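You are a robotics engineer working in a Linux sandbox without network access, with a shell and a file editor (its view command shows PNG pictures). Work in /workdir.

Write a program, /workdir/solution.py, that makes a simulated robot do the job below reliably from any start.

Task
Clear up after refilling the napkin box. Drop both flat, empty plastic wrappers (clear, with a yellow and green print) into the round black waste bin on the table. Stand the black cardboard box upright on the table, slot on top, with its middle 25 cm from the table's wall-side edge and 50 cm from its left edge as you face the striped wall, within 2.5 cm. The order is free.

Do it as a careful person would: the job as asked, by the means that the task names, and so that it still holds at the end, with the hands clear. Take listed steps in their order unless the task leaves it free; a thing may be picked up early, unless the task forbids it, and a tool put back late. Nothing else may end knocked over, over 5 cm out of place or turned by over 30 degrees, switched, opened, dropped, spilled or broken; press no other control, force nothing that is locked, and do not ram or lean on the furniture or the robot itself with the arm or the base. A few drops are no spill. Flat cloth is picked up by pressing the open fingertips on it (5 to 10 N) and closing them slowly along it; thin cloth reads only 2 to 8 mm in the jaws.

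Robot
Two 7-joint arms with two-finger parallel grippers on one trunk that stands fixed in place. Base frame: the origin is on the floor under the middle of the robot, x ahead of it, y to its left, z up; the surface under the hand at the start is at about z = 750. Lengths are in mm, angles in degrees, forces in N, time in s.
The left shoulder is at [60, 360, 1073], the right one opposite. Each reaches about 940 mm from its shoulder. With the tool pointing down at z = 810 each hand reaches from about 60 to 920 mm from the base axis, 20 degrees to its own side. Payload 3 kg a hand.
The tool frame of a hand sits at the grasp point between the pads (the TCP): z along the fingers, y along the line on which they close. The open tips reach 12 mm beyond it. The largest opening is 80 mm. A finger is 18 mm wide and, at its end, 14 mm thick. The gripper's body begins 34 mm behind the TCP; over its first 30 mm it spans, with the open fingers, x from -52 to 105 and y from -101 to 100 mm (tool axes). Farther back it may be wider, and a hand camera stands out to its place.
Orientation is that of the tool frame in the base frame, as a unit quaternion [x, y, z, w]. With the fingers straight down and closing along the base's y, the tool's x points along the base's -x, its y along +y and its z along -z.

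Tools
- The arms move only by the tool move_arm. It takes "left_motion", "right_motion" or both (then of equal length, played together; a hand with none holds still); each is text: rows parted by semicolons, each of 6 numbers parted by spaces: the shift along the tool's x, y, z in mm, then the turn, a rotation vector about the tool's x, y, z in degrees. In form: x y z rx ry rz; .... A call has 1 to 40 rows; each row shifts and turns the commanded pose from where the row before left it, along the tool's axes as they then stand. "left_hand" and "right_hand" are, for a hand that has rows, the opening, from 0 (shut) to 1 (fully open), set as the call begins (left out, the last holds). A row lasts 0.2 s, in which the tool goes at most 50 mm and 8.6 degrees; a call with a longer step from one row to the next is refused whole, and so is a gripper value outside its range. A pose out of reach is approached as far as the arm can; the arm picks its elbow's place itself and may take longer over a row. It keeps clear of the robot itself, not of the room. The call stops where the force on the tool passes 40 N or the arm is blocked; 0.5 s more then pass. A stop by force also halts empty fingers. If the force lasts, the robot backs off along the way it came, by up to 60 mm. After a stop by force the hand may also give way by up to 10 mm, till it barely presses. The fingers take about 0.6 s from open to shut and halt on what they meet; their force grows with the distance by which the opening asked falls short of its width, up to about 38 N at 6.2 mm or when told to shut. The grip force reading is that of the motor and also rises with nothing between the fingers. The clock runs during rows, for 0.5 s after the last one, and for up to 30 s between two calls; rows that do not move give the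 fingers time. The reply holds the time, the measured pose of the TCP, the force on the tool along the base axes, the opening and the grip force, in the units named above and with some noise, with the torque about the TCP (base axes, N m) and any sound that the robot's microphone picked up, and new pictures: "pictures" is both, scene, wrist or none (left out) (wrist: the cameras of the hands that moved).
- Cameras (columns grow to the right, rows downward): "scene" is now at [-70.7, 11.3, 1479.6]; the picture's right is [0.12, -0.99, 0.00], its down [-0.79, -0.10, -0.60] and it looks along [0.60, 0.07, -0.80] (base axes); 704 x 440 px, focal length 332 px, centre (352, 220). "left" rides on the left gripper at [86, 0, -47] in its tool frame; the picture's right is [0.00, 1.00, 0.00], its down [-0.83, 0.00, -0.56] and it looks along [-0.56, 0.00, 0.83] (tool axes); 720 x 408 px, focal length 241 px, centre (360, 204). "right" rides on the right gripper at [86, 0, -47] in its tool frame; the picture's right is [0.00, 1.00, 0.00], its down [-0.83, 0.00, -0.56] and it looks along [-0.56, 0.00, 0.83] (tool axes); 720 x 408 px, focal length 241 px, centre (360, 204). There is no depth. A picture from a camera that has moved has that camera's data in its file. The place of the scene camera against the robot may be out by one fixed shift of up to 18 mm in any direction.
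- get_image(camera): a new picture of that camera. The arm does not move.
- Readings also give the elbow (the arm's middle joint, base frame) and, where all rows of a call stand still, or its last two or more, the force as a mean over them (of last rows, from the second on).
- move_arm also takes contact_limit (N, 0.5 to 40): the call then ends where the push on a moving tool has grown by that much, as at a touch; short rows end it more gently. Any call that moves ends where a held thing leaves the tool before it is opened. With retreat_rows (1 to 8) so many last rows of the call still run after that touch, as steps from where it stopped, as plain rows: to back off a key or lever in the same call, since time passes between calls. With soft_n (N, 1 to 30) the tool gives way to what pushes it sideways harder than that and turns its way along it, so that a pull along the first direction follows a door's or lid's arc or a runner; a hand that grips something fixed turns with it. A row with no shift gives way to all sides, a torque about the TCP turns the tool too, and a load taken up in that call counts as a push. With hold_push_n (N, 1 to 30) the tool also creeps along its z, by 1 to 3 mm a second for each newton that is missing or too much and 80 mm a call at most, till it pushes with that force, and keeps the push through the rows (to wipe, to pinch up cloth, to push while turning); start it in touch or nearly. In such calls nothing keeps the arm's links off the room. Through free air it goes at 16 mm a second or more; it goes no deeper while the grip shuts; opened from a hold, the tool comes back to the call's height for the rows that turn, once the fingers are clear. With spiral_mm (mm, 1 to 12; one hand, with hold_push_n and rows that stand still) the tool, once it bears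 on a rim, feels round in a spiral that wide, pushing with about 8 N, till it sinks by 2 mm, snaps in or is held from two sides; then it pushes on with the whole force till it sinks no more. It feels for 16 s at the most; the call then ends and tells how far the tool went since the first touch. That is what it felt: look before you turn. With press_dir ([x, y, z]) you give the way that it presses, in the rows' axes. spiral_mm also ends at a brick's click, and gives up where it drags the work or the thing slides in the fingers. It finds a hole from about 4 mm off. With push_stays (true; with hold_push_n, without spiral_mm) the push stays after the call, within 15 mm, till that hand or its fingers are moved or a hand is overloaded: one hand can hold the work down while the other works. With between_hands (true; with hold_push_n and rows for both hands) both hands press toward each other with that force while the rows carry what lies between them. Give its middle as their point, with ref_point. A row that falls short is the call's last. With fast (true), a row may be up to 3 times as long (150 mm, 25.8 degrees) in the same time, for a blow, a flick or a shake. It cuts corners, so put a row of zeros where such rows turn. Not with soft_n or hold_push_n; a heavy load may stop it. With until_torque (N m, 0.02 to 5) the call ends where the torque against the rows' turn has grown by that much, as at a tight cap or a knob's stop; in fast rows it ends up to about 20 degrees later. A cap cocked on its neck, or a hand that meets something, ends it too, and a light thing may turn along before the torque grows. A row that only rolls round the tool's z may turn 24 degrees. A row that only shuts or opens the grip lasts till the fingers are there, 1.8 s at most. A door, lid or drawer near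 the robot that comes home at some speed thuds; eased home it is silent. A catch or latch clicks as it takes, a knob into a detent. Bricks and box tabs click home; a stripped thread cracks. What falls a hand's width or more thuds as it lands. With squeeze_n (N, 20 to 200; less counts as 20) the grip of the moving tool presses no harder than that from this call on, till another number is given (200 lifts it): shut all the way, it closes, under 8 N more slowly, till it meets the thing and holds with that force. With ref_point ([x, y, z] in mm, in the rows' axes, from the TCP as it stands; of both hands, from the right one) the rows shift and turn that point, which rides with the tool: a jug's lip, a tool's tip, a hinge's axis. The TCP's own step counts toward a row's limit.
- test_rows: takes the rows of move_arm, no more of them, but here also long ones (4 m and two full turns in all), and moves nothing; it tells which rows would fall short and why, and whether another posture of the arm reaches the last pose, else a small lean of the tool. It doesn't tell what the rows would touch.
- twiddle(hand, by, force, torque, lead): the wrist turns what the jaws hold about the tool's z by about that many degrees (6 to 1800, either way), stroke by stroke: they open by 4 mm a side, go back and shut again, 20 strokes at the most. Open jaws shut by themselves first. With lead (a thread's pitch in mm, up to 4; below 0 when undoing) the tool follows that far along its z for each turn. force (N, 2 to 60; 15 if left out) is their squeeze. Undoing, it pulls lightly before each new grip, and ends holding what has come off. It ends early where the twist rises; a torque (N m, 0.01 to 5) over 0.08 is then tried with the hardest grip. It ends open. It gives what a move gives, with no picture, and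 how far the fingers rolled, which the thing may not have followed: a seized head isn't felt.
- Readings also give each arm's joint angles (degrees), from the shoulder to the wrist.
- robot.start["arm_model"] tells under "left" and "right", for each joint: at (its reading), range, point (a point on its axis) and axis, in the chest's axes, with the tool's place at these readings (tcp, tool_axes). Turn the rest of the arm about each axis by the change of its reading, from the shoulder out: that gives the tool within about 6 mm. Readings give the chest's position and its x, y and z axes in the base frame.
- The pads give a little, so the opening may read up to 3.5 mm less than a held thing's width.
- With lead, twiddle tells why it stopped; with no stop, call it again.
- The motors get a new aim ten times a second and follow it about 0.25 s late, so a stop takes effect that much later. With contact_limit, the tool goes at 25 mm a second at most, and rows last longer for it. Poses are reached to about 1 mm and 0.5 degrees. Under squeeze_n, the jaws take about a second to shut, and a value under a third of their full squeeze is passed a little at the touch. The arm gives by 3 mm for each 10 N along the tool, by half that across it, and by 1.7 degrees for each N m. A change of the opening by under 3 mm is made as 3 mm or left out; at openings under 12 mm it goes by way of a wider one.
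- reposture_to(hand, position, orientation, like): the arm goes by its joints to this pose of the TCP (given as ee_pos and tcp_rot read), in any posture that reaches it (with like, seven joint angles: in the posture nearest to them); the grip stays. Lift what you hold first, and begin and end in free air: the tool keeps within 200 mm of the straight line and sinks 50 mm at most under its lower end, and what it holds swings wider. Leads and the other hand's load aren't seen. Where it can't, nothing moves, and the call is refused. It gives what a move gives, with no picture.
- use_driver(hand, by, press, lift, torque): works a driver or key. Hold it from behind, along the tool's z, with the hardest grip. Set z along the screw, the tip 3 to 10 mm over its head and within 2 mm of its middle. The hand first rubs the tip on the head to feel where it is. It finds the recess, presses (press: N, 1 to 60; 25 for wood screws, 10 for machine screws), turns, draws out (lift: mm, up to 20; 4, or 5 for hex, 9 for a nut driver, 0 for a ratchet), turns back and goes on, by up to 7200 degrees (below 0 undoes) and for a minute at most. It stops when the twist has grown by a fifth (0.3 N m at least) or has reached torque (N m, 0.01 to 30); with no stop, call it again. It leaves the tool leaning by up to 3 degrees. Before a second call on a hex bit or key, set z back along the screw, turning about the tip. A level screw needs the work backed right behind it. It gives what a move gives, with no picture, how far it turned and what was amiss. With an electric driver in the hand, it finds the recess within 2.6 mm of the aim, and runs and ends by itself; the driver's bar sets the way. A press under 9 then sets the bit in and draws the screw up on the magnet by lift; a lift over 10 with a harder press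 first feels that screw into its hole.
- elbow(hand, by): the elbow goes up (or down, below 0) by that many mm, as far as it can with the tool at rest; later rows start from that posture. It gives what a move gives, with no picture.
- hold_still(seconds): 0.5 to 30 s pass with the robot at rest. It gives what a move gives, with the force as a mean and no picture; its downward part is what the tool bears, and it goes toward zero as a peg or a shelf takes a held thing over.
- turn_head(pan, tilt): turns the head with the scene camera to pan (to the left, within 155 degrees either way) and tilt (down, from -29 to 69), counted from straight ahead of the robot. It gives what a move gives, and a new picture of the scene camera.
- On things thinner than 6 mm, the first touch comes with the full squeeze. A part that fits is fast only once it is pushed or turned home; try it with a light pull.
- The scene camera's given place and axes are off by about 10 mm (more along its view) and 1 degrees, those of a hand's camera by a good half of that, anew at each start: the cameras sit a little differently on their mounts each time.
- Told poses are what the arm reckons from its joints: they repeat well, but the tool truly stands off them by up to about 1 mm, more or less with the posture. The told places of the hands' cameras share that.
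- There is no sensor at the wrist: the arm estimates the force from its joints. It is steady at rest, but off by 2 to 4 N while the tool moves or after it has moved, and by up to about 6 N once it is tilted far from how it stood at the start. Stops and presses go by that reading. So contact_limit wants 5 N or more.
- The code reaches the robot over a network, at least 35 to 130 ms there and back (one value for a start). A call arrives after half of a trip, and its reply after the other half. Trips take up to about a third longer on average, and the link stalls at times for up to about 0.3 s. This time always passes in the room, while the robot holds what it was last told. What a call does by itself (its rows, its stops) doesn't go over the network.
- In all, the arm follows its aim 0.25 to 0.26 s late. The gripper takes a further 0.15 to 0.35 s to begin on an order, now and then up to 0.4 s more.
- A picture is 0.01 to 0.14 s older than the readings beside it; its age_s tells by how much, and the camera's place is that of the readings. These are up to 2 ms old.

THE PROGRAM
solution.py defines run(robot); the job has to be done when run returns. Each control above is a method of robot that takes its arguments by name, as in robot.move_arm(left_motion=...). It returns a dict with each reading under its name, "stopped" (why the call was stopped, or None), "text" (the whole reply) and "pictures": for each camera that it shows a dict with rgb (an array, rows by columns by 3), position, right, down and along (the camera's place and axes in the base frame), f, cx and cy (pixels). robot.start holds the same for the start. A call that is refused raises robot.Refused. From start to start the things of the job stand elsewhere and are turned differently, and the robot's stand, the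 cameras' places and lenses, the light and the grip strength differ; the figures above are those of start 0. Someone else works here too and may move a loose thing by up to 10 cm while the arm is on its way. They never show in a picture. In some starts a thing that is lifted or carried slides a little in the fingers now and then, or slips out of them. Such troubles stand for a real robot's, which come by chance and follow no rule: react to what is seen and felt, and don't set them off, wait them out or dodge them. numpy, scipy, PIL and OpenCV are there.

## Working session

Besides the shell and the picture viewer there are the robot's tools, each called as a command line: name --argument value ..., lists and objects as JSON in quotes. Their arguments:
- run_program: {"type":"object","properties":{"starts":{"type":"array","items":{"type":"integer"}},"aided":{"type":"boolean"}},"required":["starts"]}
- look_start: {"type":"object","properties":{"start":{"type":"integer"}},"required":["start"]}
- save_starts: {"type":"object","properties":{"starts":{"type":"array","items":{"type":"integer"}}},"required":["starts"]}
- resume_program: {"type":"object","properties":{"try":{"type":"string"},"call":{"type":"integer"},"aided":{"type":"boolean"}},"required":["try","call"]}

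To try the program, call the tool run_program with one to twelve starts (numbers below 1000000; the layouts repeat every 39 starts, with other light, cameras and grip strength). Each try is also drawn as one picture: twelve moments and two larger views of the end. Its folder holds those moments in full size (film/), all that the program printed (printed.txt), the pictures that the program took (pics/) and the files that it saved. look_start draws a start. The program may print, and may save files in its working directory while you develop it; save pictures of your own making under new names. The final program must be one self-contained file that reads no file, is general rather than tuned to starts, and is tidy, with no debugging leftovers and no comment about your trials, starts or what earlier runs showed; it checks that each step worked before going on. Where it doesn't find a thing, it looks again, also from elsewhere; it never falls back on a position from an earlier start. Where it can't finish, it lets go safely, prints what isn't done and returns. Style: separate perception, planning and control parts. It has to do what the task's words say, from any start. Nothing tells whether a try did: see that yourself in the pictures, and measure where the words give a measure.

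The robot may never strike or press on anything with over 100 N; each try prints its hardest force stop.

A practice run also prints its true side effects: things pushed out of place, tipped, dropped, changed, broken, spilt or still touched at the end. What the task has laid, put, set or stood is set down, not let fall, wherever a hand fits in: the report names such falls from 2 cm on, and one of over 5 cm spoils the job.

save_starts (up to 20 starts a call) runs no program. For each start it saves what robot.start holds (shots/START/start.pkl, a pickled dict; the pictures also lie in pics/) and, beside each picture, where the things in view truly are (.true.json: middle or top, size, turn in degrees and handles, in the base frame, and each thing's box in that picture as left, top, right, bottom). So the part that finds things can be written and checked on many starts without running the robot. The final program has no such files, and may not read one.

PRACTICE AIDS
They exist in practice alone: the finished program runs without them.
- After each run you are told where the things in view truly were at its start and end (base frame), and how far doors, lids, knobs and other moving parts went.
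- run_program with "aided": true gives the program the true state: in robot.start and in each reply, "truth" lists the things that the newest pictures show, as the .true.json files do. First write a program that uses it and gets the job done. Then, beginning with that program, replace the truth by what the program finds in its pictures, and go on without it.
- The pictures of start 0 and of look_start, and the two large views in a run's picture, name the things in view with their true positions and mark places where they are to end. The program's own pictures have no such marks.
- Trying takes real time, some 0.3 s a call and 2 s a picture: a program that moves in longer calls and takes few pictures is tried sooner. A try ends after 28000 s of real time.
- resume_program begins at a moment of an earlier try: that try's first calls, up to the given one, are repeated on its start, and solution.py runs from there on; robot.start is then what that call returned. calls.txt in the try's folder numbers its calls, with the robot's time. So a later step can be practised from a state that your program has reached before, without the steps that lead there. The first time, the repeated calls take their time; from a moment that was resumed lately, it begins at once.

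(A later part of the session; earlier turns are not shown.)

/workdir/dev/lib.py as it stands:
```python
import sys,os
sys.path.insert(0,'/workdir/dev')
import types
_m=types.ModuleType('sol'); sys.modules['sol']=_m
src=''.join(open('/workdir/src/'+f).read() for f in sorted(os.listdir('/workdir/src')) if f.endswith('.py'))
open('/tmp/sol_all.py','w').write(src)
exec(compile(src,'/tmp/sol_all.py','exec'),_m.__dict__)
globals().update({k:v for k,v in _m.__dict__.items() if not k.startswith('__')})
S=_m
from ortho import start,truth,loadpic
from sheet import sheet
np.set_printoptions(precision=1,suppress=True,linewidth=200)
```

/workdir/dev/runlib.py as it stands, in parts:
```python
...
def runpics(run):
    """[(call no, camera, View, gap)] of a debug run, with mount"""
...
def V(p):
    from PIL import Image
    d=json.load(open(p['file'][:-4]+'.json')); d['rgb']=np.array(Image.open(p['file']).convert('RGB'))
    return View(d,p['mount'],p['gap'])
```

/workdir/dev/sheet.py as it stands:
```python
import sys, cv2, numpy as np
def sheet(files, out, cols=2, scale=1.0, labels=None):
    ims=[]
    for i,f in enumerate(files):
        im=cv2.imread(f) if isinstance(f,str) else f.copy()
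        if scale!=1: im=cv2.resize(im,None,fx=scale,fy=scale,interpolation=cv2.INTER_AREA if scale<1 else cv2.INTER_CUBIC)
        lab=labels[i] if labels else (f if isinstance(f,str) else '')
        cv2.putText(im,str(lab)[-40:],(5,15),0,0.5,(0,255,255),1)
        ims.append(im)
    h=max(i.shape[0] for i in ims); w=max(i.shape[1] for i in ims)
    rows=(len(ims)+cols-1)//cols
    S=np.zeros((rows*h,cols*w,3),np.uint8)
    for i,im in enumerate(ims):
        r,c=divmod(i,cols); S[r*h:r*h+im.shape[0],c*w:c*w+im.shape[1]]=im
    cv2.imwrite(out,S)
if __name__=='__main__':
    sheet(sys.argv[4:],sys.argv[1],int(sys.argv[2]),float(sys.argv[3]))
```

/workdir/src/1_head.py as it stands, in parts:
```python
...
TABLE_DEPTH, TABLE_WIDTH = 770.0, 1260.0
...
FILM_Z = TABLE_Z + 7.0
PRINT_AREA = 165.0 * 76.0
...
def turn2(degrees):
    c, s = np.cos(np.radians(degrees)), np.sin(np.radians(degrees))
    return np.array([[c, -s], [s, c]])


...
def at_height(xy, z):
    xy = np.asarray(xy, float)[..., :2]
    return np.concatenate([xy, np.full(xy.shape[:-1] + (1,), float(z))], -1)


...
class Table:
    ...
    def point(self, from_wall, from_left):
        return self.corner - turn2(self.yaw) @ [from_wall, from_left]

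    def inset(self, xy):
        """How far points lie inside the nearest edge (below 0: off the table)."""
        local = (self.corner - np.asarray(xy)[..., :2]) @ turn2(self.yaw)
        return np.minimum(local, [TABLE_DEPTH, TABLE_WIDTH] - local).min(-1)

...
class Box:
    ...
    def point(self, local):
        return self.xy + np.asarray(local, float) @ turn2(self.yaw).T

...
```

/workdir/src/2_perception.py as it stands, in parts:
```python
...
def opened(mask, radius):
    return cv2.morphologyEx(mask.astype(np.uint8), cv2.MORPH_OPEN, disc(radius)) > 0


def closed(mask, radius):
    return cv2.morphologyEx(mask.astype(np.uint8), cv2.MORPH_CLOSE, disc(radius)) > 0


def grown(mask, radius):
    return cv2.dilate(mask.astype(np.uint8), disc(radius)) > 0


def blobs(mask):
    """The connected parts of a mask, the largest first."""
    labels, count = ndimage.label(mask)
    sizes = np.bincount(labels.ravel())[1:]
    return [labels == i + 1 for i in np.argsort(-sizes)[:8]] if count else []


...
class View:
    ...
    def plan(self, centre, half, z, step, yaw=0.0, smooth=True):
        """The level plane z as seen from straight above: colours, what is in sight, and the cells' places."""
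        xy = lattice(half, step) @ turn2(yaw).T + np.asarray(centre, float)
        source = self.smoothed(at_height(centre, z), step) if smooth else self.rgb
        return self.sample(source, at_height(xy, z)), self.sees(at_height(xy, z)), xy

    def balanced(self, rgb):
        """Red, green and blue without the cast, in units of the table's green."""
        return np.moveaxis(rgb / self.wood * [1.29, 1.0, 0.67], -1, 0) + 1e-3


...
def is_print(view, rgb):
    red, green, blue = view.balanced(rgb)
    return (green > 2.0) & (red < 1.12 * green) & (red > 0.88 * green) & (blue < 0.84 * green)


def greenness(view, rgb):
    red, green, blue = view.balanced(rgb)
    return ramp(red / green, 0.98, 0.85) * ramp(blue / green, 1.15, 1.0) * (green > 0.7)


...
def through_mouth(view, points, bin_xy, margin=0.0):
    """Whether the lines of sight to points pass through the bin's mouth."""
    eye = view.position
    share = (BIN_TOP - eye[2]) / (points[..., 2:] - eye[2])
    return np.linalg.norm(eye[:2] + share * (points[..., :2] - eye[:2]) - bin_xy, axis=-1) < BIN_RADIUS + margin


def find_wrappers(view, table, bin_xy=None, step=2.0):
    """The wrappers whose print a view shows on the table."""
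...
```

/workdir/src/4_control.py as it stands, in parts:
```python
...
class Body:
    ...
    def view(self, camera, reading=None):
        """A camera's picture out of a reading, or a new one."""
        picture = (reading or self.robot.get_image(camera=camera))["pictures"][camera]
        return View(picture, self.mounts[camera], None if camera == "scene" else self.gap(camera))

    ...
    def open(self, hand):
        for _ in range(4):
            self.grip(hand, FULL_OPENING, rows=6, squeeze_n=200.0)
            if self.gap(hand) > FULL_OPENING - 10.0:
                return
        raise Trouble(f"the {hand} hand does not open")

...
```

run_program --starts '[1056,1057,1058,1059,1060,1061]' --aided true

```text
start 1056: the program ran to its end; ended at 348 s after 185 calls; force stops 0; side effects: none; picture: runs/066_start1056/film.png
truly, at the start (base frame, mm): spare 12-napkin pack wrapper middle [361.0, 479.0, 753.0]; waste bin middle [479.0, -211.0, 883.0], turned 86.0 degrees; 36-napkin pack wrapper middle [591.0, 490.0, 759.0]; slotted cardboard box middle [560.0, 219.0, 791.0], turned 0.0 degrees; table top [700.0, 120.0, 750.0], turned -90.0 degrees
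truly, at the end (base frame, mm): waste bin middle [479.0, -211.0, 883.0], turned 86.0 degrees; slotted cardboard box middle [717.0, 247.0, 791.0], turned 0.0 degrees; table top [700.0, 120.0, 750.0], turned -90.0 degrees
truly, parts that move: box end flap turns from 0 (shut) to 90 (open) degrees: 0 at the start, 0 to 0 on the way, -0 at the end; tuck tab turns from 0 (shut) to 80 (open) degrees: 3.1 at the start, 3.1 to 3.1 on the way, 3.1 at the end
INJECT slip at 0.71 [ 447.8   -8.5 1125. ] 0.0
Trouble (wrapper near [400. 500.]): a wrapper slipped out of the jaws
INJECT slip at 0.41 [ 463.3  203.  1125.3] 0.7
Trouble (wrapper near [600. 500.]): a wrapper slipped out of the jaws
Done.

start 1057: the program ran to its end; ended at 504 s after 299 calls; force stops 3, the hardest at 40 N; side effects: none; picture: runs/066_start1057/film.png
truly, at the start (base frame, mm): spare 12-napkin pack wrapper middle [361.0, 379.0, 753.0]; waste bin middle [552.0, -215.0, 883.0], turned -38.0 degrees; 36-napkin pack wrapper middle [591.0, 390.0, 759.0]; slotted cardboard box middle [367.0, 127.0, 791.0], turned 0.0 degrees; table top [700.0, 21.0, 750.0], turned -90.0 degrees
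truly, at the end (base frame, mm): waste bin middle [552.0, -215.0, 883.0], turned -38.0 degrees; 36-napkin pack wrapper middle [527.0, -213.0, 813.0]; slotted cardboard box middle [720.0, 148.0, 791.0], turned 0.0 degrees; table top [700.0, 21.0, 750.0], turned -90.0 degrees
truly, parts that move: box end flap turns from 0 (shut) to 90 (open) degrees: 0 at the start, 0 to 0 on the way, -0 at the end; tuck tab turns from 0 (shut) to 80 (open) degrees: 3.1 at the start, 3.1 to 3.1 on the way, 3.1 at the end; front dust flap turns from 0 (shut) to 120 (open) degrees: 1.5 at the start, 1.5 to 1.5 on the way, 1.5 at the end
INJECT slip at 0.66 [ 474.4   -5.3 1124.9] 0.0
Trouble (wrapper near [400. 400.]): a wrapper slipped out of the jaws
Trouble (survey): the right hand did not get to its place (stopped in row 3 (left hand): the force on the tool passed its limit at 40 N (the readings are from after the stop) (hand on the other arm); the commanded pose is now the measured one)
Trouble (survey): the right hand did not get to its place (stopped in row 3 (left hand): the force on the tool passed its limit at 40 N (the readings are from after the stop) (hand on the other arm); the commanded pose is now the measured one)
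Trouble (survey): the right hand did not get to its place (stopped in row 3 (left hand): the force on the tool passed its limit at 40 N (the readings are from after the stop) (hand on the other arm); the commanded pose is now the measured one)
INJECT slip at 0.82 [ 512.4  -97.  1125.1] 0.0
Trouble (wrapper near [600. 400.]): a wrapper slipped out of the jaws
Done.

start 1058: the program ran to its end; ended at 301 s after 171 calls; force stops 0; side effects: none; picture: runs/066_start1058/film.png
truly, at the start (base frame, mm): spare 12-napkin pack wrapper middle [361.0, 429.0, 753.0]; waste bin middle [508.0, -261.0, 883.0], turned -90.0 degrees; 36-napkin pack wrapper middle [591.0, 440.0, 759.0]; slotted cardboard box middle [308.0, -58.0, 791.0], turned 0.0 degrees; table top [700.0, 70.0, 750.0], turned -90.0 degrees
truly, at the end (base frame, mm): waste bin middle [508.0, -261.0, 883.0], turned -90.0 degrees; slotted cardboard box middle [719.0, 199.0, 791.0], turned 0.0 degrees; table top [700.0, 70.0, 750.0], turned -90.0 degrees
truly, parts that move: box end flap turns from 0 (shut) to 90 (open) degrees: 0 at the start, 0 to 0 on the way, -0 at the end; front dust flap turns from 0 (shut) to 120 (open) degrees: 1.5 at the start, 1.5 to 1.5 on the way, 1.5 at the end; tuck tab turns from 0 (shut) to 80 (open) degrees: 3.1 at the start, 3.1 to 3.1 on the way, 3.1 at the end
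INJECT slip at 0.80 [ 459.5 -101.8 1124.7] 0.0
Trouble (wrapper near [400. 400.]): a wrapper slipped out of the jaws
INJECT slip at 0.82 [ 475.  -114.9 1124.3] 0.0
Trouble (wrapper near [600. 400.]): a wrapper slipped out of the jaws
Done.

start 1059: the program ran to its end; ended at 187 s after 140 calls; force stops 0; side effects: none; picture: runs/066_start1059/film.png
truly, at the start (base frame, mm): spare 12-napkin pack wrapper middle [361.0, 479.0, 753.0]; waste bin middle [454.0, -130.0, 883.0], turned 171.0 degrees; 36-napkin pack wrapper middle [591.0, 490.0, 759.0]; slotted cardboard box middle [427.0, 107.0, 791.0], turned 0.0 degrees; table top [700.0, 120.0, 750.0], turned -90.0 degrees
truly, at the end (base frame, mm): spare 12-napkin pack wrapper middle [458.0, -142.0, 780.0]; waste bin middle [454.0, -130.0, 883.0], turned 171.0 degrees; 36-napkin pack wrapper middle [591.0, 490.0, 759.0]; slotted cardboard box middle [720.0, 247.0, 791.0], turned 0.0 degrees; table top [700.0, 120.0, 750.0], turned -90.0 degrees; artificial rose bunch middle [791.0, 55.0, 879.0], turned -90.0 degrees
truly, parts that move: box end flap turns from 0 (shut) to 90 (open) degrees: 0 at the start, 0 to 0 on the way, -0 at the end; tuck tab turns from 0 (shut) to 80 (open) degrees: 3.1 at the start, 3.1 to 3.1 on the way, 3.1 at the end
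INJECT slip at 0.85 [ 441.5  -31.2 1124.2] 0.0
Trouble (wrapper near [400. 500.]): a wrapper slipped out of the jaws
Trouble (survey): the right hand did not get to its place (out of reach)
Trouble (survey): the left hand did not get to its place (out of reach)
Trouble (survey): the left hand did not get to its place (out of reach)
Trouble (survey): the left hand did not get to its place (out of reach)
Trouble (survey): the left hand did not get to its place (out of reach)
Trouble (survey): the left hand did not get to its place (out of reach)
Trouble (survey): the left hand did not get to its place (out of reach)
Trouble (survey): the left hand did not get to its place (out of reach)
Trouble (survey): the left hand did not get to its place (out of reach)
Trouble (survey): the left hand did not get to its place (out of reach)
Trouble (survey): the left hand did not get to its place (out of reach)
Trouble (survey): the left hand did not get to its place (out of reach)
Trouble (survey): the left hand did not get to its place (out of reach)
Trouble (survey): the left hand did not get to its place (out of reach)
Trouble (survey): the left hand did not get to its place (out of reach)
Trouble (survey): the left hand did not get to its place (out of reach)
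Trouble (survey): the left hand did not get to its place (out of reach)
Trouble (survey): the left hand did not get to its place (out of reach)
Trouble (survey): the left hand did not get to its place (out of reach)
Trouble (survey): the left hand did not get to its place (out of reach)
Trouble (survey): the left hand did not get to its place (out of reach)
Trouble (survey): the left hand did not get to its place (out of reach)
Not done: not both wrappers are known to be in the bin

start 1060: the program ran to its end; ended at 307 s after 172 calls; force stops 0; side effects: none; picture: runs/066_start1060/film.png
truly, at the start (base frame, mm): spare 12-napkin pack wrapper middle [361.0, 429.0, 753.0]; waste bin middle [370.0, -220.0, 883.0], turned -90.0 degrees; 36-napkin pack wrapper middle [591.0, 440.0, 759.0]; slotted cardboard box middle [413.0, 146.0, 791.0], turned 0.0 degrees; table top [700.0, 70.0, 750.0], turned -90.0 degrees; artificial rose bunch middle [718.0, 5.0, 879.0], turned -90.0 degrees
truly, at the end (base frame, mm): spare 12-napkin pack wrapper middle [405.0, -197.0, 824.0]; waste bin middle [370.0, -220.0, 883.0], turned -90.0 degrees; slotted cardboard box middle [720.0, 197.0, 791.0], turned -2.0 degrees; table top [700.0, 70.0, 750.0], turned -90.0 degrees
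truly, parts that move: box end flap turns from 0 (shut) to 90 (open) degrees: 0 at the start, 0 to 0 on the way, -0 at the end
INJECT slip at 0.09 [ 369.3  375.8 1125. ] 0.0
Trouble (wrapper near [400. 400.]): a wrapper slipped out of the jaws
INJECT slip at 0.78 [ 399.9  -77.7 1125.5] 0.0
Trouble (wrapper near [600. 400.]): a wrapper slipped out of the jaws
Done.

start 1061: the program ran to its end; ended at 348 s after 208 calls; force stops 0; side effects: none; picture: runs/066_start1061/film.png
truly, at the start (base frame, mm): spare 12-napkin pack wrapper middle [361.0, 379.0, 753.0]; waste bin middle [595.0, -230.0, 883.0], turned 43.0 degrees; 36-napkin pack wrapper middle [591.0, 390.0, 759.0]; slotted cardboard box middle [306.0, 197.0, 791.0], turned 0.0 degrees; table top [700.0, 20.0, 750.0], turned -90.0 degrees
truly, at the end (base frame, mm): waste bin middle [595.0, -230.0, 883.0], turned 43.0 degrees; slotted cardboard box middle [718.0, 148.0, 791.0], turned 0.0 degrees; table top [700.0, 20.0, 750.0], turned -90.0 degrees
truly, parts that move: box end flap turns from 0 (shut) to 90 (open) degrees: 0 at the start, 0 to 0 on the way, -0 at the end; tuck tab turns from 0 (shut) to 80 (open) degrees: 3.1 at the start, 3.1 to 3.1 on the way, 3.1 at the end; front dust flap turns from 0 (shut) to 120 (open) degrees: 1.5 at the start, 1.5 to 1.5 on the way, 1.5 at the end
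INJECT slip at 0.49 [ 474.5   85.3 1125.5] 0.0
Trouble (wrapper near [400. 400.]): a wrapper slipped out of the jaws
Trouble (wrapper near [400. 100.]): the fingers did not get hold of a wrapper
INJECT slip at 0.67 [ 514.1  -21.2 1125.2] 0.2
Trouble (wrapper near [600. 400.]): a wrapper slipped out of the jaws
Done.
```

```bash
cd /workdir && awk '/INJECT slip/{f=1} f' runs/066_start1059/log.txt | grep -v get_image | head -40 | cut -c1-250; echo; awk '/INJECT slip/{f=1} f' runs/066_start1057/log.txt | grep -v get_image | grep -E "^[<>!]|TRUTH|INJECT" | cut -c1-250 | head -70
```

```text
INJECT slip 0.8511981417646453
> bin_shift
< bin_shift cpu 0.1 (2.0, array([ 452., -122.]))
> creep
< creep cpu 0.0 False
! bin_wrapper a wrapper slipped out of the jaws
> work_free
< work_free cpu 0.0 
  58 t109.0 left [441.4, -31.2, 1124.2] F [1.6, -1.1, 1.3] gap 79.9 G 0.0 q46 [110.5, 2.3, 73.0] {'squeeze_n': 200.0, 'left_hand': 1.0}  
      TRUTH spare 12-napkin pack wrapper [458.0, -137.0, 792.0]   850.0
  59 t109.7 left [441.4, -31.2, 1125.3] F [1.7, -1.6, 0.4] gap 79.9 G 0.0 q46 [110.3, 2.4, 73.1] {}  
> survey
  60 t111.9 left [499.9, 30.1, 1269.3] F [0.6, 1.7, -0.9] gap 79.9 G 0.1 q46 [64.8, 4.7, 118.1] {'left_hand': 1.0}  
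      TRUTH spare 12-napkin pack wrapper [457.0, -141.0, 782.0]   839.0
  62 t115.0 left [601.0, 400.3, 1231.4] F [0.8, 1.3, -0.1] gap 79.9 G 0.1 q46 [73.5, -2.5, 114.3] {'left_hand': 1.0}  
  65 t117.8 left [730.0, 329.7, 1150.9] F [1.2, -0.4, 0.7] gap 79.9 G 0.1 q46 [61.9, -2.0, 97.2] {'left_hand': 1.0}  
      TRUTH tuck tab [638.0, 247.0, 829.0]   
  67 t121.4 left [400.1, 499.6, 1231.4] F [2.9, 0.9, 0.1] gap 79.9 G 0.0 q46 [109.2, -9.7, 114.5] {'left_hand': 1.0}  
  69 t125.7 left [401.0, 100.2, 1228.3] F [1.8, 1.4, -0.3] gap 79.9 G 0.1 q46 [96.6, 3.9, 116.1] {'left_hand': 1.0}  
  71 t129.3 left [640.2, -0.6, 1198.8] F [-0.6, 1.0, 0.8] gap 79.9 G 0.1 q46 [51.9, -12.6, 101.3] {'left_hand': 1.0}  
< survey cpu 5.1 goal [722.1 247.4] yaw 0.32 box (([720.7, 245.5]), -0.2) bin [ 456. -120.] off [-2. 14.] fl [795.1  59.9] wr [(([596.2, 488.2]), 12504)]
> height_in_bin
  73 t134.5 right [494.6, -164.6, 1208.3] F [-0.8, 2.1, -0.6] gap 79.9 G 0.1 q46 [103.2, 6.1, 96.8] {}  
  75 t135.6 right [495.2, -116.3, 1207.7] F [-1.1, 1.1, -1.4] gap 79.9 G 0.0 q46 [99.3, 6.9, 96.5] {}  ['right hand out of reach, approached as far as the arm can: row 2 (row 2: the arm would meet the other arm; short by 42.0 mm and 0.0 degrees)']
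  76 t136.4 right [495.2, -116.7, 1207.8] F [-1.2, 1.4, -1.6] gap 79.9 G 0.1 q46 [99.3, 7.0, 96.5] {}  ['right hand out of reach, approached as far as the arm can: row 1 (row 1: the arm would meet the other arm; short by 41.0 mm and 0.0 degrees)']
! height_in_bin the right hand did not get to its place (out of reach)
> work_free
< work_free cpu 0.0 
  77 t137.2 left [639.7, 0.2, 1198.9] F [1.4, -1.3, 0.0] gap 79.9 G 0.2 q46 [52.2, -12.5, 101.2] {}  
> survey
  78 t138.6 left [579.0, 12.9, 1229.8] F [3.3, 0.6, -1.0] gap 79.9 G 0.2 q46 [57.6, -12.3, 109.7] {'left_hand': 1.0}  ['left hand out of reach, approached as far as the arm can: row 2 (row 2: the arm would meet the other arm; short by 10.0 mm and 2.0
  79 t139.4 left [578.5, 13.1, 1230.0] F [2.5, 0.9, 1.1] gap 79.9 G 0.0 q46 [57.3, -12.3, 110.1] {'left_hand': 1.0}  ['left hand out of reach, approached as far as the arm can: row 1 (row 1: the arm would meet the other arm; short by 45.0 mm and 7.0 
! survey the left hand did not get to its place (out of reach)
> work_free
< work_free cpu 0.0 
  80 t140.2 left [578.6, 13.2, 1230.0] F [2.7, 0.9, 1.0] gap 79.9 G 0.1 q46 [57.3, -12.3, 110.1] {}  
> survey
  81 t141.0 left [578.6, 13.2, 1230.0] F [2.7, 0.9, 1.2] gap 79.9 G 0.0 q46 [57.3, -12.3, 110.1] {'left_hand': 1.0}  ['left hand out of reach, approached as far as the arm can: row 1 (row 1: the arm would meet the other arm; short by 45.0 mm and 7.0 
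  82 t141.8 left [578.6, 13.2, 1230.0] F [2.5, 0.8, 1.0] gap 79.9 G 0.0 q46 [57.3, -12.3, 110.1] {'left_hand': 1.0}  ['left hand out of reach, approached as far as the arm can: row 1 (row 1: the arm would meet the other arm; short by 45.0 mm and 7.0 
! survey the left hand did not get to its place (out of reach)

INJECT slip 0.6579140388456207
> bin_shift
< bin_shift cpu 0.1 (0.0, array([ 546., -222.]))
> creep
< creep cpu 0.0 False
! bin_wrapper a wrapper slipped out of the jaws
> work_free
< work_free cpu 0.0 
      TRUTH spare 12-napkin pack wrapper [437.0, 44.0, 762.0]   778.0
> survey
      TRUTH tuck tab [638.0, 148.0, 829.0]   
< survey cpu 5.1 goal [722.6 148.4] yaw 0.26 box (([719.8, 148.5]), -0.6) bin [ 540. -224.] off [-4.  2.] fl [887.8 -38. ] wr [(([594.3, 392. ]), 12604), (([485.2,  19.7]), 6168)]
> height_in_bin
< height_in_bin cpu 0.3 1005.0
> push_into_bin
< push_into_bin cpu 0.0 
> survey
< survey cpu 4.9 goal [722.6 148.4] yaw 0.26 box (([719.9, 148.5]), -0.6) bin [ 544. -222.] off [2. 4.] fl [887.5 -37.5] wr [(([594.3, 392.6]), 12620), (([485.8,  19.3]), 6080)]
> height_in_bin
< height_in_bin cpu 0.3 1005.0
> push_into_bin
< push_into_bin cpu 0.0 
> survey
< survey cpu 5.0 goal [722.6 148.4] yaw 0.26 box (([719.9, 148.5]), -0.6) bin [ 544. -222.] off [0. 4.] fl [888.1 -37.9] wr [(([594.7, 391.4]), 12536), (([485.4,  19.8]), 6208)]
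> height_in_bin
! height_in_bin the right hand did not get to its place (stopped in row 3 (left hand): the force on the tool passed its limit at 40 N (the readings are from after the stop) (hand on the other arm); the commanded pose is now the measured one)
> work_free
< work_free cpu 0.0 
> survey
< survey cpu 4.6 goal [722.6 148.4] yaw 0.26 box (([719.9, 148.3]), -0.6) bin [ 544. -222.] off [ 0. -4.] fl [887.9 -38.5] wr [(([594. , 393.8]), 12516), (([485.3,  19.5]), 6224)]
> height_in_bin
! height_in_bin the right hand did not get to its place (stopped in row 3 (left hand): the force on the tool passed its limit at 40 N (the readings are from after the stop) (hand on the other arm); the commanded pose is now the measured one)
> work_free
< work_free cpu 0.0 
> survey
< survey cpu 4.6 goal [722.6 148.4] yaw 0.26 box (([719.8, 148.2]), -0.6) bin [ 544. -222.] off [ 0. -4.] fl [887.1 -38.2] wr [(([594.7, 392.5]), 12464), (([485.1,  19.8]), 6212)]
> height_in_bin
< height_in_bin cpu 0.2 1005.0
> push_into_bin
< push_into_bin cpu 0.0 
> survey
< survey cpu 4.2 goal [722.6 148.4] yaw 0.26 box (([719.8, 148.7]), -0.5) bin [ 540. -224.] off [-4.  2.] fl [887.5 -38. ] wr [(([594.4, 394. ]), 12560), (([485.6,  20.8]), 6264)]
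> height_in_bin
! height_in_bin the right hand did not get to its place (stopped in row 3 (left hand): the force on the tool passed its limit at 40 N (the readings are from after the stop) (hand on the other arm); the commanded pose is now the measured one)
> work_free
< work_free cpu 0.0 
> survey
< survey cpu 2.4 goal [722.6 148.4] yaw 0.26 box (([719.1, 148. ]), -0.6) bin [ 544. -222.] off [ 0. -4.] fl [888.2 -37.6] wr [(([594.1, 393.9]), 12688), (([433.4,  34.5]), 11120)]
> height_in_bin
< height_in_bin cpu 0.3 1005.0
> bin_wrapper
INJECT wrapper [ 60.1 -41.9]
> hover_over_wrapper
< hover_over_wrapper cpu 0.7 Wrapper(xy=array([480.9,  22.3]), print_xy=array([480.9,  22.3]), area=np.float64(7168.0))
> pinch
> touch_down
      TRUTH spare 12-napkin pack wrapper [438.0, 43.0, 757.0]   768.0
< touch_down cpu 0.0 True
> gather
      TRUTH spare 12-napkin pack wrapper [451.0, 44.0, 760.0]   781.0
< gather cpu 0.0 True
      TRUTH spare 12-napkin pack wrapper [447.0, 44.0, 760.0]   779.0
      TRUTH spare 12-napkin pack wrapper [453.0, 41.0, 761.0]   785.0
> ease_shut
< ease_shut cpu 0.0 
> creep
      TRUTH spare 12-napkin pack wrapper [451.0, 40.0, 765.0]   794.0
      TRUTH spare 12-napkin pack wrapper [452.0, 40.0, 777.0]   811.0
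      TRUTH spare 12-napkin pack wrapper [454.0, 41.0, 807.0]   845.0
      TRUTH spare 12-napkin pack wrapper [456.0, 42.0, 877.0]   917.0
```

View /workdir/runs/066_start1057/film.png

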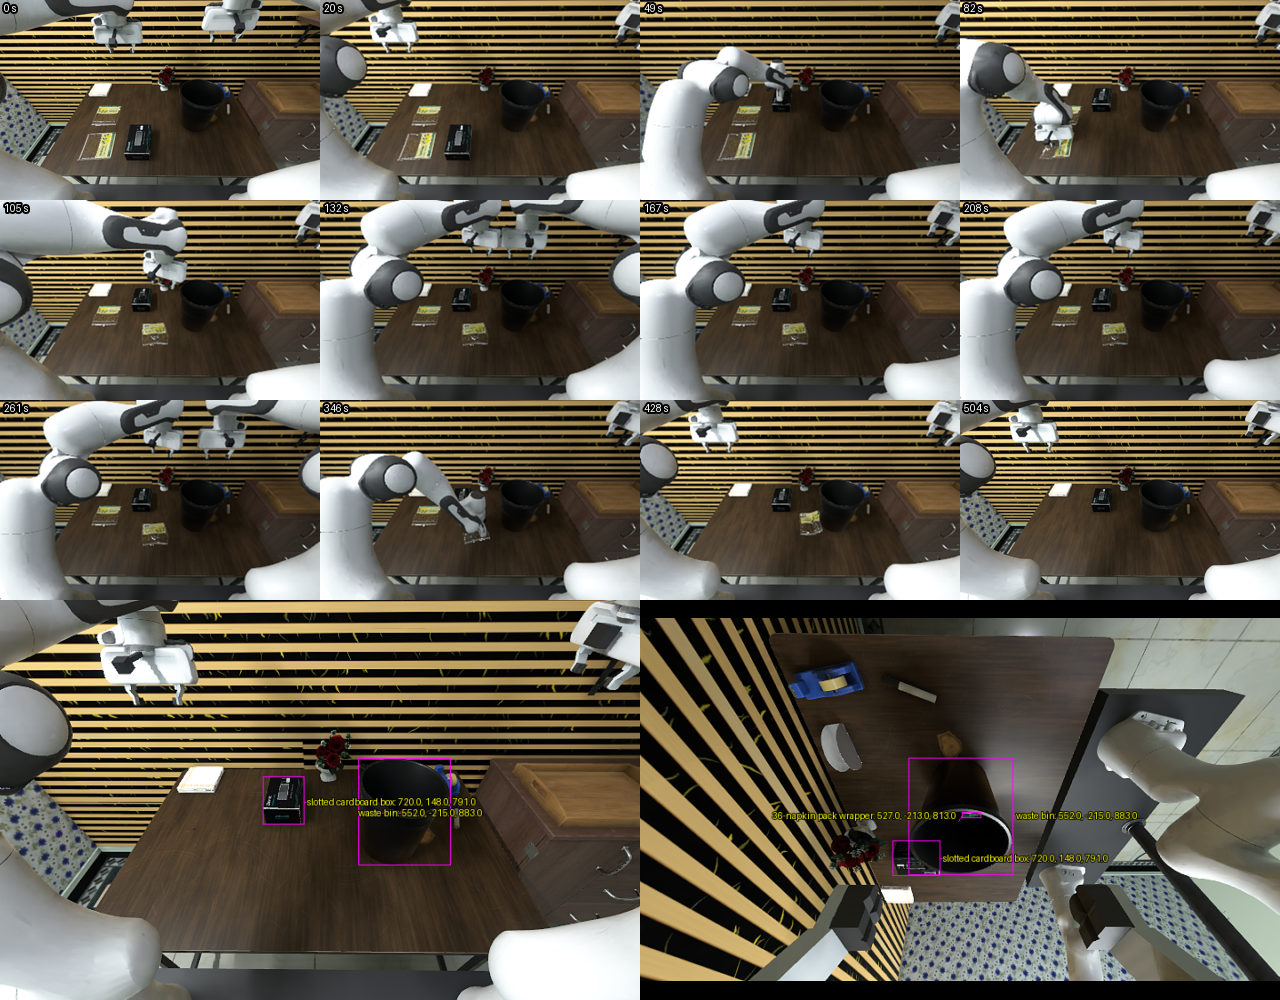

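```bash
cd /workdir && awk '/INJECT slip/{f=1} f' runs/066_start1057/log.txt | head -32 | cut -c1-120; ls runs/066_start1057/pics | grep png | tr '\n' ' ' | cut -c1-900; cat dev/runlib.py | head -40
```

```text
INJECT slip 0.6579140388456207
> bin_shift
  57 get_image {'camera': 'right'}
< bin_shift cpu 0.1 (0.0, array([ 546., -222.]))
> creep
< creep cpu 0.0 False
! bin_wrapper a wrapper slipped out of the jaws
> work_free
< work_free cpu 0.0 
  58 t104.7 left [474.4, -5.4, 1124.9] F [0.1, 0.2, -0.1] gap 79.9 G 0.2 q46 [102.2, 4.7, 82.8] {'squeeze_n': 200.0, 'le
      TRUTH spare 12-napkin pack wrapper [437.0, 44.0, 762.0]   778.0
  59 t105.5 left [474.2, -5.1, 1125.8] F [-0.1, 0.0, -0.5] gap 79.9 G 0.0 q46 [102.1, 4.7, 83.0] {}  
> survey
  60 t107.5 left [499.1, 30.1, 1269.6] F [-0.1, -0.7, -0.9] gap 79.9 G 0.1 q46 [65.0, 8.5, 118.4] {'left_hand': 1.0}  
  61 get_image {'camera': 'left'}
  62 t110.6 left [599.8, 399.7, 1229.7] F [-0.6, 0.4, 0.4] gap 79.9 G 0.1 q46 [74.5, 0.8, 113.7] {'left_hand': 1.0}  
  63 get_image {'camera': 'left'}
  64 get_image {'camera': 'right'}
  65 t113.6 left [730.0, 329.9, 1150.3] F [-0.9, -0.2, 0.7] gap 79.9 G 0.1 q46 [61.0, 6.7, 98.2] {'left_hand': 1.0}  
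  66 get_image {'camera': 'left'}
      TRUTH tuck tab [638.0, 148.0, 829.0]   
  67 t117.2 left [399.2, 498.7, 1229.1] F [-1.7, 0.2, 0.4] gap 79.9 G 0.1 q46 [109.6, -11.7, 114.9] {'left_hand': 1.0}  
  68 get_image {'camera': 'left'}
  69 t121.3 left [399.9, 100.0, 1229.7] F [-0.9, 0.5, -0.3] gap 79.9 G 0.1 q46 [96.4, 3.3, 116.4] {'left_hand': 1.0}  
  70 get_image {'camera': 'left'}
  71 t125.0 left [640.5, 0.9, 1199.4] F [0.0, -0.1, -0.1] gap 79.9 G 0.0 q46 [52.1, -4.5, 100.7] {'left_hand': 1.0}  
  72 get_image {'camera': 'left'}
< survey cpu 5.1 goal [722.6 148.4] yaw 0.26 box (([719.8, 148.5]), -0.6) bin [ 540. -224.] off [-4.  2.] fl [887.8 -38.
> height_in_bin
  73 t129.9 right [579.4, -268.6, 1207.3] F [-0.5, -0.1, 0.5] gap 79.9 G 0.0 q46 [91.1, 2.4, 99.4] {}  
  74 get_image {'camera': 'right'}
  75 t132.1 right [580.6, -184.6, 1208.3] F [0.2, -16.8, -0.4] gap 79.9 G 0.2 q46 [87.1, 4.3, 99.0] {}  
000_left.png 000_right.png 000_scene.png 001_scene.png 005_left.png 007_left.png 010_left.png 012_left.png 013_right.png 017_left.png 018_right.png 020_left.png 023_left.png 024_right.png 026_left.png 027_right.png 031_left.png 040_left.png 043_left.png 044_right.png 046_left.png 049_left.png 072_right.png 077_left.png 080_left.png 081_right.png 083_left.png 086_left.png 088_left.png 091_left.png 093_right.png 096_right.png 106_left.png 108_left.png 109_right.png 112_left.png 114_left.png 116_left.png 119_left.png 121_right.png 123_right.png 133_left.png 135_left.png 136_right.png 139_left.png 141_left.png 143_left.png 146_left.png 148_right.png 152_left.png 155_left.png 156_right.png 158_left.png 160_left.png 162_left.png 165_left.png 167_right.png 171_left.png 173_left.png 174_right.png 177_left.png 179_left.png 181_left.png 183_left.png 186_right.png 188_right.png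 197_left.png 199_lef
from lib import *
import re,glob,json
def runpics(run):
    """[(call no, camera, View, gap)] of a debug run, with mount"""
    log=open(f'/workdir/runs/{run}/log.txt').read().split('\n')
    mount=Mount()
    for l in log:
        m=re.match(r'< measure_table cpu \S+ (\[.*\])',l)
        if m: mount=Mount(eval(m.group(1))); break
    files=sorted(glob.glob(f'/workdir/runs/{run}/pics/*.png'),key=lambda f:int(os.path.basename(f).split('_')[0]))
    files=[f for f in files if not os.path.basename(f).startswith('000')]
    out=[];gap={'left':80,'right':80};k=0;ctx=[];pos={}
    for l in log:
        m=re.match(r'\s+(\d+) t\S+ (\w+) (\[.*?\]) F .* gap (\S+)',l)
        if m: gap[m.group(2)]=float(m.group(4)); pos[m.group(2)]=np.array(eval(m.group(3)))
        if l.startswith('> '): ctx.append(l[2:].strip())
        if l[:2] in('< ','! '): ctx.pop()
        m=re.match(r"\s+(\d+) (get_image|turn_head) (.*)",l)
        if m:
            f=files[k];k+=1; cam=f[:-4].split('_')[-1]
            out.append(dict(n=int(m.group(1)),cam=cam,file=f,gap=gap.get(cam),ctx=ctx[-1] if ctx else '',mount=mount if cam=='left' else Mount(),left=pos.get('left'),lgap=gap['left']))
    return out
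def V(p):
    from PIL import Image
    d=json.load(open(p['file'][:-4]+'.json')); d['rgb']=np.array(Image.open(p['file']).convert('RGB'))
    return View(d,p['mount'],p['gap'])
```

```bash
cd /workdir && cat dev/lib.py | head -30; cat > dev/t17.py <<'EOF'
from runlib import *
from PIL import Image
import sys
ps=[p for p in runpics('066_start1057') if 60<p['n']<78]
table=Table(np.array([722.6,148.4])+turn2(0.26)@[250,500],0.26)
W=Image.new('RGB',(1440,816))
for p in ps:
    v=V(p)
    if p['cam']=='left': print(p['n'],p['file'],[(w.print_xy.round(),w.area) for w in find_wrappers(v,table,np.array([540.,-224]))])
sel=[p for p in ps if p['n'] in (61,63,70,72)]
for i,p in enumerate(sel): W.paste(Image.open(p['file']),((i%2)*720,(i//2)*408))
W.save('/workdir/view/slip.png')
EOF
cd dev && python3 t17.py
```

```text
import sys,os
sys.path.insert(0,'/workdir/dev')
import types
_m=types.ModuleType('sol'); sys.modules['sol']=_m
src=''.join(open('/workdir/src/'+f).read() for f in sorted(os.listdir('/workdir/src')) if f.endswith('.py'))
open('/tmp/sol_all.py','w').write(src)
exec(compile(src,'/tmp/sol_all.py','exec'),_m.__dict__)
globals().update({k:v for k,v in _m.__dict__.items() if not k.startswith('__')})
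S=_m
from ortho import start,truth,loadpic
from sheet import sheet
np.set_printoptions(precision=1,suppress=True,linewidth=200)
61 /workdir/runs/066_start1057/pics/077_left.png [(array([638., 395.]), np.float64(14924.0))]
63 /workdir/runs/066_start1057/pics/080_left.png [(array([633., 390.]), np.float64(13480.0))]
66 /workdir/runs/066_start1057/pics/083_left.png [(array([638., 392.]), np.float64(15432.0))]
68 /workdir/runs/066_start1057/pics/086_left.png [(array([636., 390.]), np.float64(12668.0))]
70 /workdir/runs/066_start1057/pics/088_left.png [(array([639., 395.]), np.float64(13516.0))]
72 /workdir/runs/066_start1057/pics/091_left.png [(array([485.,  20.]), np.float64(6180.0)), (array([660., 342.]), np.float64(3472.0))]
```

View /workdir/view/slip.png

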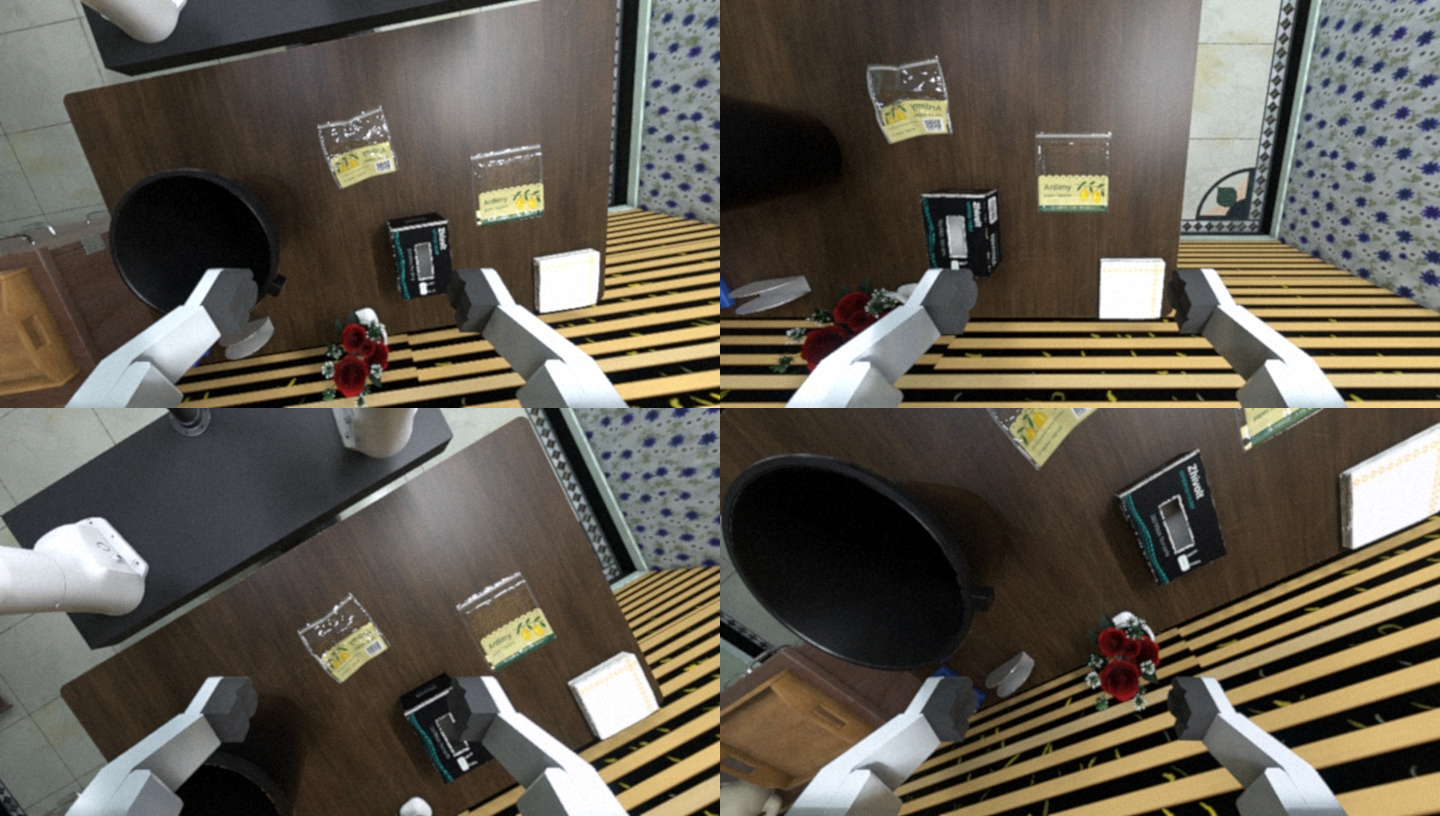

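```bash
cd /workdir && cat > dev/t18.py <<'EOF'
from runlib import *
import sys,pickle
from multiprocessing import Pool
def cands(view, table, bin_xy, step=2.0):
    rgb, seen, xy = view.plan(table.point(TABLE_DEPTH / 2, TABLE_WIDTH / 2),(TABLE_DEPTH / 2 + 30.0, TABLE_WIDTH / 2 + 30.0), FILM_Z, step, table.yaw)
    seen &= ~through_mouth(view, at_height(xy, FILM_Z), bin_xy, 30.0)
    yellow = is_print(view, rgb) & seen & (table.inset(xy) > 10.0)
    green = greenness(view, rgb) * seen
    out=[]
    for part in blobs(opened(closed(opened(yellow, 1), 9.0 / step), 6.0 / step)):
        outline = np.zeros(part.shape, np.uint8)
        cv2.fillConvexPoly(outline, cv2.convexHull(np.argwhere(part)[:, ::-1].astype(np.int32)), 1)
        around = grown(outline, 18.0 / step)
        if part.sum()*4<0.08*PRINT_AREA: continue
        r,g,b=view.balanced(np.median(rgb[part&yellow],0))
        p=xy[outline>0].mean(0)
        out.append(dict(xy=p,local=(table.corner-p)@turn2(table.yaw),area=part.sum()*4/PRINT_AREA,green=green[around].sum()*4,g=g,rg=r/g,bg=b/g))
    return out
def one(run):
    log=open(f'/workdir/runs/{run}/log.txt').read()
    m=re.search(r'goal \[\s*([\d.]+)\s+([\d.-]+)\s*\] yaw ([\d.-]+).* bin \[\s*([\d.-]+)\s+([\d.-]+)\s*\]',log)
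    gx,gy,yaw,bx,by=map(float,m.groups())
    table=Table(np.array([gx,gy])+turn2(yaw)@[250,500],yaw); res=[]
    for p in runpics(run):
        if p['cam']=='left' and p['ctx'] in('survey','measure_table','hover_over_wrapper'):
            for c in cands(V(p),table,np.array([bx,by])): res.append(dict(c,run=run,n=p['n'],file=p['file']))
    return res
if __name__=='__main__':
    runs=[r for r in sorted(os.listdir('/workdir/runs')) if r[:3] in sys.argv[1:]]
    with Pool(4) as P: R=sum(P.map(one,runs),[])
    pickle.dump(R,open('/tmp/c.pkl','wb'))
    print(len(R))
    for c in R:
        if c['green']<60 : print(c['run'],c['n'],c['local'].round(),'a%.2f gr%.0f g%.2f rg%.2f bg%.2f'%(c['area'],c['green'],c['g'],c['rg'],c['bg']))
EOF
cd dev && nproc && time python3 t18.py 037 038 066 2>&1 | tail -90
```

```text
2
038_start112 56 [675. 469.] a0.48 gr0 g2.15 rg1.11 bg0.83
038_start112 56 [568. 378.] a0.31 gr0 g2.26 rg1.10 bg0.83
038_start112 90 [571. 367.] a0.38 gr0 g2.19 rg1.11 bg0.83
038_start112 90 [684. 474.] a0.34 gr0 g2.13 rg1.10 bg0.83
038_start112 90 [702. 211.] a0.33 gr0 g2.15 rg1.10 bg0.83
038_start112 90 [613. 247.] a0.11 gr0 g2.07 rg1.10 bg0.84
038_start113 56 [435. 112.] a0.41 gr0 g2.23 rg1.11 bg0.83
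038_start113 56 [534. 221.] a0.23 gr0 g2.31 rg1.11 bg0.84
038_start113 90 [451.  86.] a0.32 gr0 g2.26 rg1.11 bg0.84
038_start113 90 [570. 213.] a0.18 gr0 g2.34 rg1.11 bg0.84
038_start114 25 [695. 174.] a0.51 gr0 g2.22 rg1.11 bg0.82
038_start114 27 [442. 210.] a0.11 gr0 g2.34 rg1.10 bg0.82
038_start114 54 [629. 334.] a2.29 gr0 g2.26 rg1.10 bg0.83
038_start114 56 [451. 211.] a0.10 gr0 g2.37 rg1.09 bg0.81
038_start114 88 [614. 271.] a1.26 gr0 g2.20 rg1.10 bg0.83
038_start114 88 [565. 462.] a0.14 gr0 g2.12 rg1.10 bg0.83
038_start114 88 [672. 478.] a0.12 gr0 g2.13 rg1.11 bg0.83
038_start115 121 [538. 334.] a0.24 gr0 g2.14 rg1.11 bg0.83
038_start115 121 [679. 179.] a0.10 gr0 g2.07 rg1.11 bg0.83
038_start115 121 [134.  54.] a0.08 gr0 g3.91 rg1.08 bg0.80
038_start115 123 [667. 177.] a0.09 gr0 g2.12 rg1.11 bg0.83
038_start117 8 [112.  87.] a0.31 gr0 g3.73 rg1.09 bg0.81
038_start117 10 [139. 135.] a0.11 gr0 g4.67 rg1.08 bg0.82
038_start117 27 [139. 133.] a0.14 gr0 g4.91 rg1.09 bg0.81
038_start117 54 [434. 306.] a0.09 gr0 g2.17 rg1.10 bg0.82
038_start117 79 [430. 316.] a0.11 gr0 g2.14 rg1.10 bg0.82
038_start117 81 [132. 133.] a0.32 gr0 g4.88 rg1.09 bg0.83
038_start117 81 [567. 255.] a0.22 gr0 g2.31 rg1.11 bg0.83
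038_start117 84 [122.  76.] a0.12 gr0 g4.30 rg1.09 bg0.81
038_start117 112 [136. 135.] a0.21 gr0 g4.79 rg1.09 bg0.82
038_start117 112 [587. 254.] a0.11 gr0 g2.25 rg1.11 bg0.83
038_start117 112 [403.  70.] a0.10 gr0 g2.18 rg1.11 bg0.83
066_start1056 114 [438. 224.] a0.08 gr0 g2.25 rg1.10 bg0.82
066_start1056 143 [514. 498.] a0.08 gr0 g2.16 rg1.08 bg0.82
066_start1056 179 [516.  21.] a0.08 gr0 g2.12 rg1.11 bg0.83
066_start1057 32 [619. 106.] a0.11 gr0 g2.09 rg1.10 bg0.83
066_start1057 32 [501. 200.] a0.11 gr0 g2.09 rg1.11 bg0.83
066_start1057 61 [498. 596.] a0.88 gr14 g3.61 rg1.05 bg0.63
066_start1057 63 [498. 600.] a0.81 gr15 g3.90 rg1.06 bg0.62
066_start1057 68 [498. 603.] a0.78 gr39 g3.37 rg1.05 bg0.64
066_start1057 70 [498. 601.] a0.83 gr13 g3.50 rg1.05 bg0.63
066_start1057 84 [497. 596.] a0.86 gr22 g3.61 rg1.05 bg0.63
066_start1057 86 [498. 600.] a0.78 gr20 g3.92 rg1.06 bg0.62
066_start1057 91 [499. 602.] a0.78 gr28 g3.32 rg1.05 bg0.64
066_start1057 93 [499. 601.] a0.83 gr15 g3.51 rg1.05 bg0.63
066_start1057 107 [497. 596.] a0.88 gr12 g3.64 rg1.05 bg0.63
066_start1057 109 [498. 600.] a0.79 gr16 g3.89 rg1.06 bg0.62
066_start1057 114 [498. 602.] a0.78 gr49 g3.35 rg1.05 bg0.64
066_start1057 116 [498. 602.] a0.83 gr20 g3.50 rg1.05 bg0.63
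066_start1057 124 [497. 596.] a0.87 gr18 g3.67 rg1.05 bg0.63
066_start1057 126 [498. 600.] a0.78 gr20 g3.93 rg1.06 bg0.62
066_start1057 131 [499. 602.] a0.78 gr40 g3.34 rg1.05 bg0.64
066_start1057 133 [499. 601.] a0.83 gr11 g3.49 rg1.05 bg0.63
066_start1057 141 [497. 595.] a0.87 gr16 g3.67 rg1.05 bg0.63
066_start1057 143 [498. 600.] a0.78 gr19 g3.93 rg1.06 bg0.63
066_start1057 148 [498. 602.] a0.78 gr40 g3.33 rg1.05 bg0.64
066_start1057 150 [498. 601.] a0.84 gr12 g3.52 rg1.05 bg0.63
066_start1057 164 [497. 596.] a0.86 gr8 g3.63 rg1.05 bg0.63
066_start1057 166 [498. 600.] a0.79 gr15 g3.87 rg1.07 bg0.62
066_start1057 171 [498. 603.] a0.78 gr53 g3.36 rg1.04 bg0.64
066_start1057 173 [499. 601.] a0.83 gr12 g3.44 rg1.06 bg0.63
066_start1057 181 [497. 596.] a0.87 gr11 g3.62 rg1.05 bg0.63
066_start1057 183 [497. 601.] a0.78 gr11 g3.94 rg1.07 bg0.62
066_start1057 253 [131.  89.] a0.21 gr0 g4.86 rg1.09 bg0.81
066_start1057 253 [510. 240.] a0.12 gr0 g2.12 rg1.11 bg0.83
066_start1057 253 [510. 388.] a0.09 gr0 g2.14 rg1.11 bg0.83
066_start1057 291 [599. 238.] a1.77 gr0 g2.22 rg1.10 bg0.83
066_start1057 291 [726. 175.] a0.13 gr0 g2.51 rg1.10 bg0.83
066_start1057 291 [558. 446.] a0.13 gr0 g2.11 rg1.11 bg0.83
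066_start1057 291 [136.  48.] a0.10 gr0 g4.87 rg1.05 bg0.80
066_start1057 293 [133.  57.] a0.09 gr0 g5.30 rg1.10 bg0.81
066_start1058 4 [135.  58.] a0.09 gr0 g4.52 rg1.09 bg0.81
066_start1058 8 [105.  86.] a0.36 gr0 g3.90 rg1.10 bg0.81
066_start1058 10 [138. 135.] a0.10 gr0 g4.83 rg1.08 bg0.81
066_start1058 34 [138. 136.] a0.15 gr0 g5.05 rg1.10 bg0.81
066_start1058 63 [137. 136.] a0.12 gr0 g5.14 rg1.08 bg0.80
066_start1058 99 [138. 136.] a0.12 gr0 g5.18 rg1.09 bg0.80
066_start1058 131 [136. 138.] a0.22 gr0 g4.56 rg1.11 bg0.82
066_start1058 165 [138. 136.] a0.12 gr0 g5.20 rg1.08 bg0.80
066_start1060 130 [499. 789.] a0.72 gr52 g3.21 rg1.06 bg0.62
066_start1061 31 [134.  61.] a0.09 gr0 g4.09 rg1.08 bg0.79
066_start1061 50 [134.  93.] a0.16 gr0 g4.00 rg1.06 bg0.79
066_start1061 78 [133.  91.] a0.17 gr0 g4.17 rg1.09 bg0.79
066_start1061 80 [136.  76.] a0.11 gr0 g4.15 rg1.07 bg0.79
066_start1061 105 [133.  93.] a0.17 gr0 g4.12 rg1.09 bg0.79
066_start1061 134 [132.  71.] a0.12 gr0 g4.13 rg1.10 bg0.79
066_start1061 136 [135.  97.] a0.16 gr0 g4.23 rg1.07 bg0.78
066_start1061 166 [120.  86.] a0.21 gr0 g4.08 rg1.09 bg0.79
066_start1061 200 [114.  46.] a0.09 gr0 g4.11 rg1.10 bg0.79
066_start1061 202 [135.  70.] a0.09 gr0 g4.05 rg1.06 bg0.78
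real	0m39.761s
user	1m4.049s
sys	0m7.763s
```

```bash
cd /workdir/dev && python3 t18.py 024 037 038 051 066 >/dev/null 2>&1; python3 - <<'EOF'
import pickle,numpy as np
R=pickle.load(open('/tmp/c.pkl','rb'))
R=[c for c in R if c['area']>=0.12]
A=[c for c in R if c['green']>=60]; B=[c for c in R if c['green']<60]
print(len(A),len(B))
print('with green: bg pct',np.percentile([c['bg'] for c in A],[0,1,50,90,99,100]).round(2))
b=np.array([c['bg'] for c in B]); print('without: hist',np.histogram(b,np.arange(0.56,0.86,0.02)))
for c in B:
    if c['bg']<0.77 and not c['run'].startswith('066_start1057'): print(c['run'],c['n'],c['local'].round(),'a%.2f gr%.0f g%.2f rg%.2f bg%.2f'%(c['area'],c['green'],c['g'],c['rg'],c['bg']))
EOF
```

```text
957 194
with green: bg pct [0.59 0.6  0.67 0.73 0.77 0.83]
without: hist (array([  0,   0,   2,  22,   3,   0,   0,   0,   0,   1,   0,   8,  52,
       106]), array([0.56, 0.58, 0.6 , 0.62, 0.64, 0.66, 0.68, 0.7 , 0.72, 0.74, 0.76,
       0.78, 0.8 , 0.82, 0.84]))
051_start125 4 [651. 307.] a0.16 gr22 g4.03 rg1.00 bg0.75
066_start1060 130 [499. 789.] a0.72 gr52 g3.21 rg1.06 bg0.62
```

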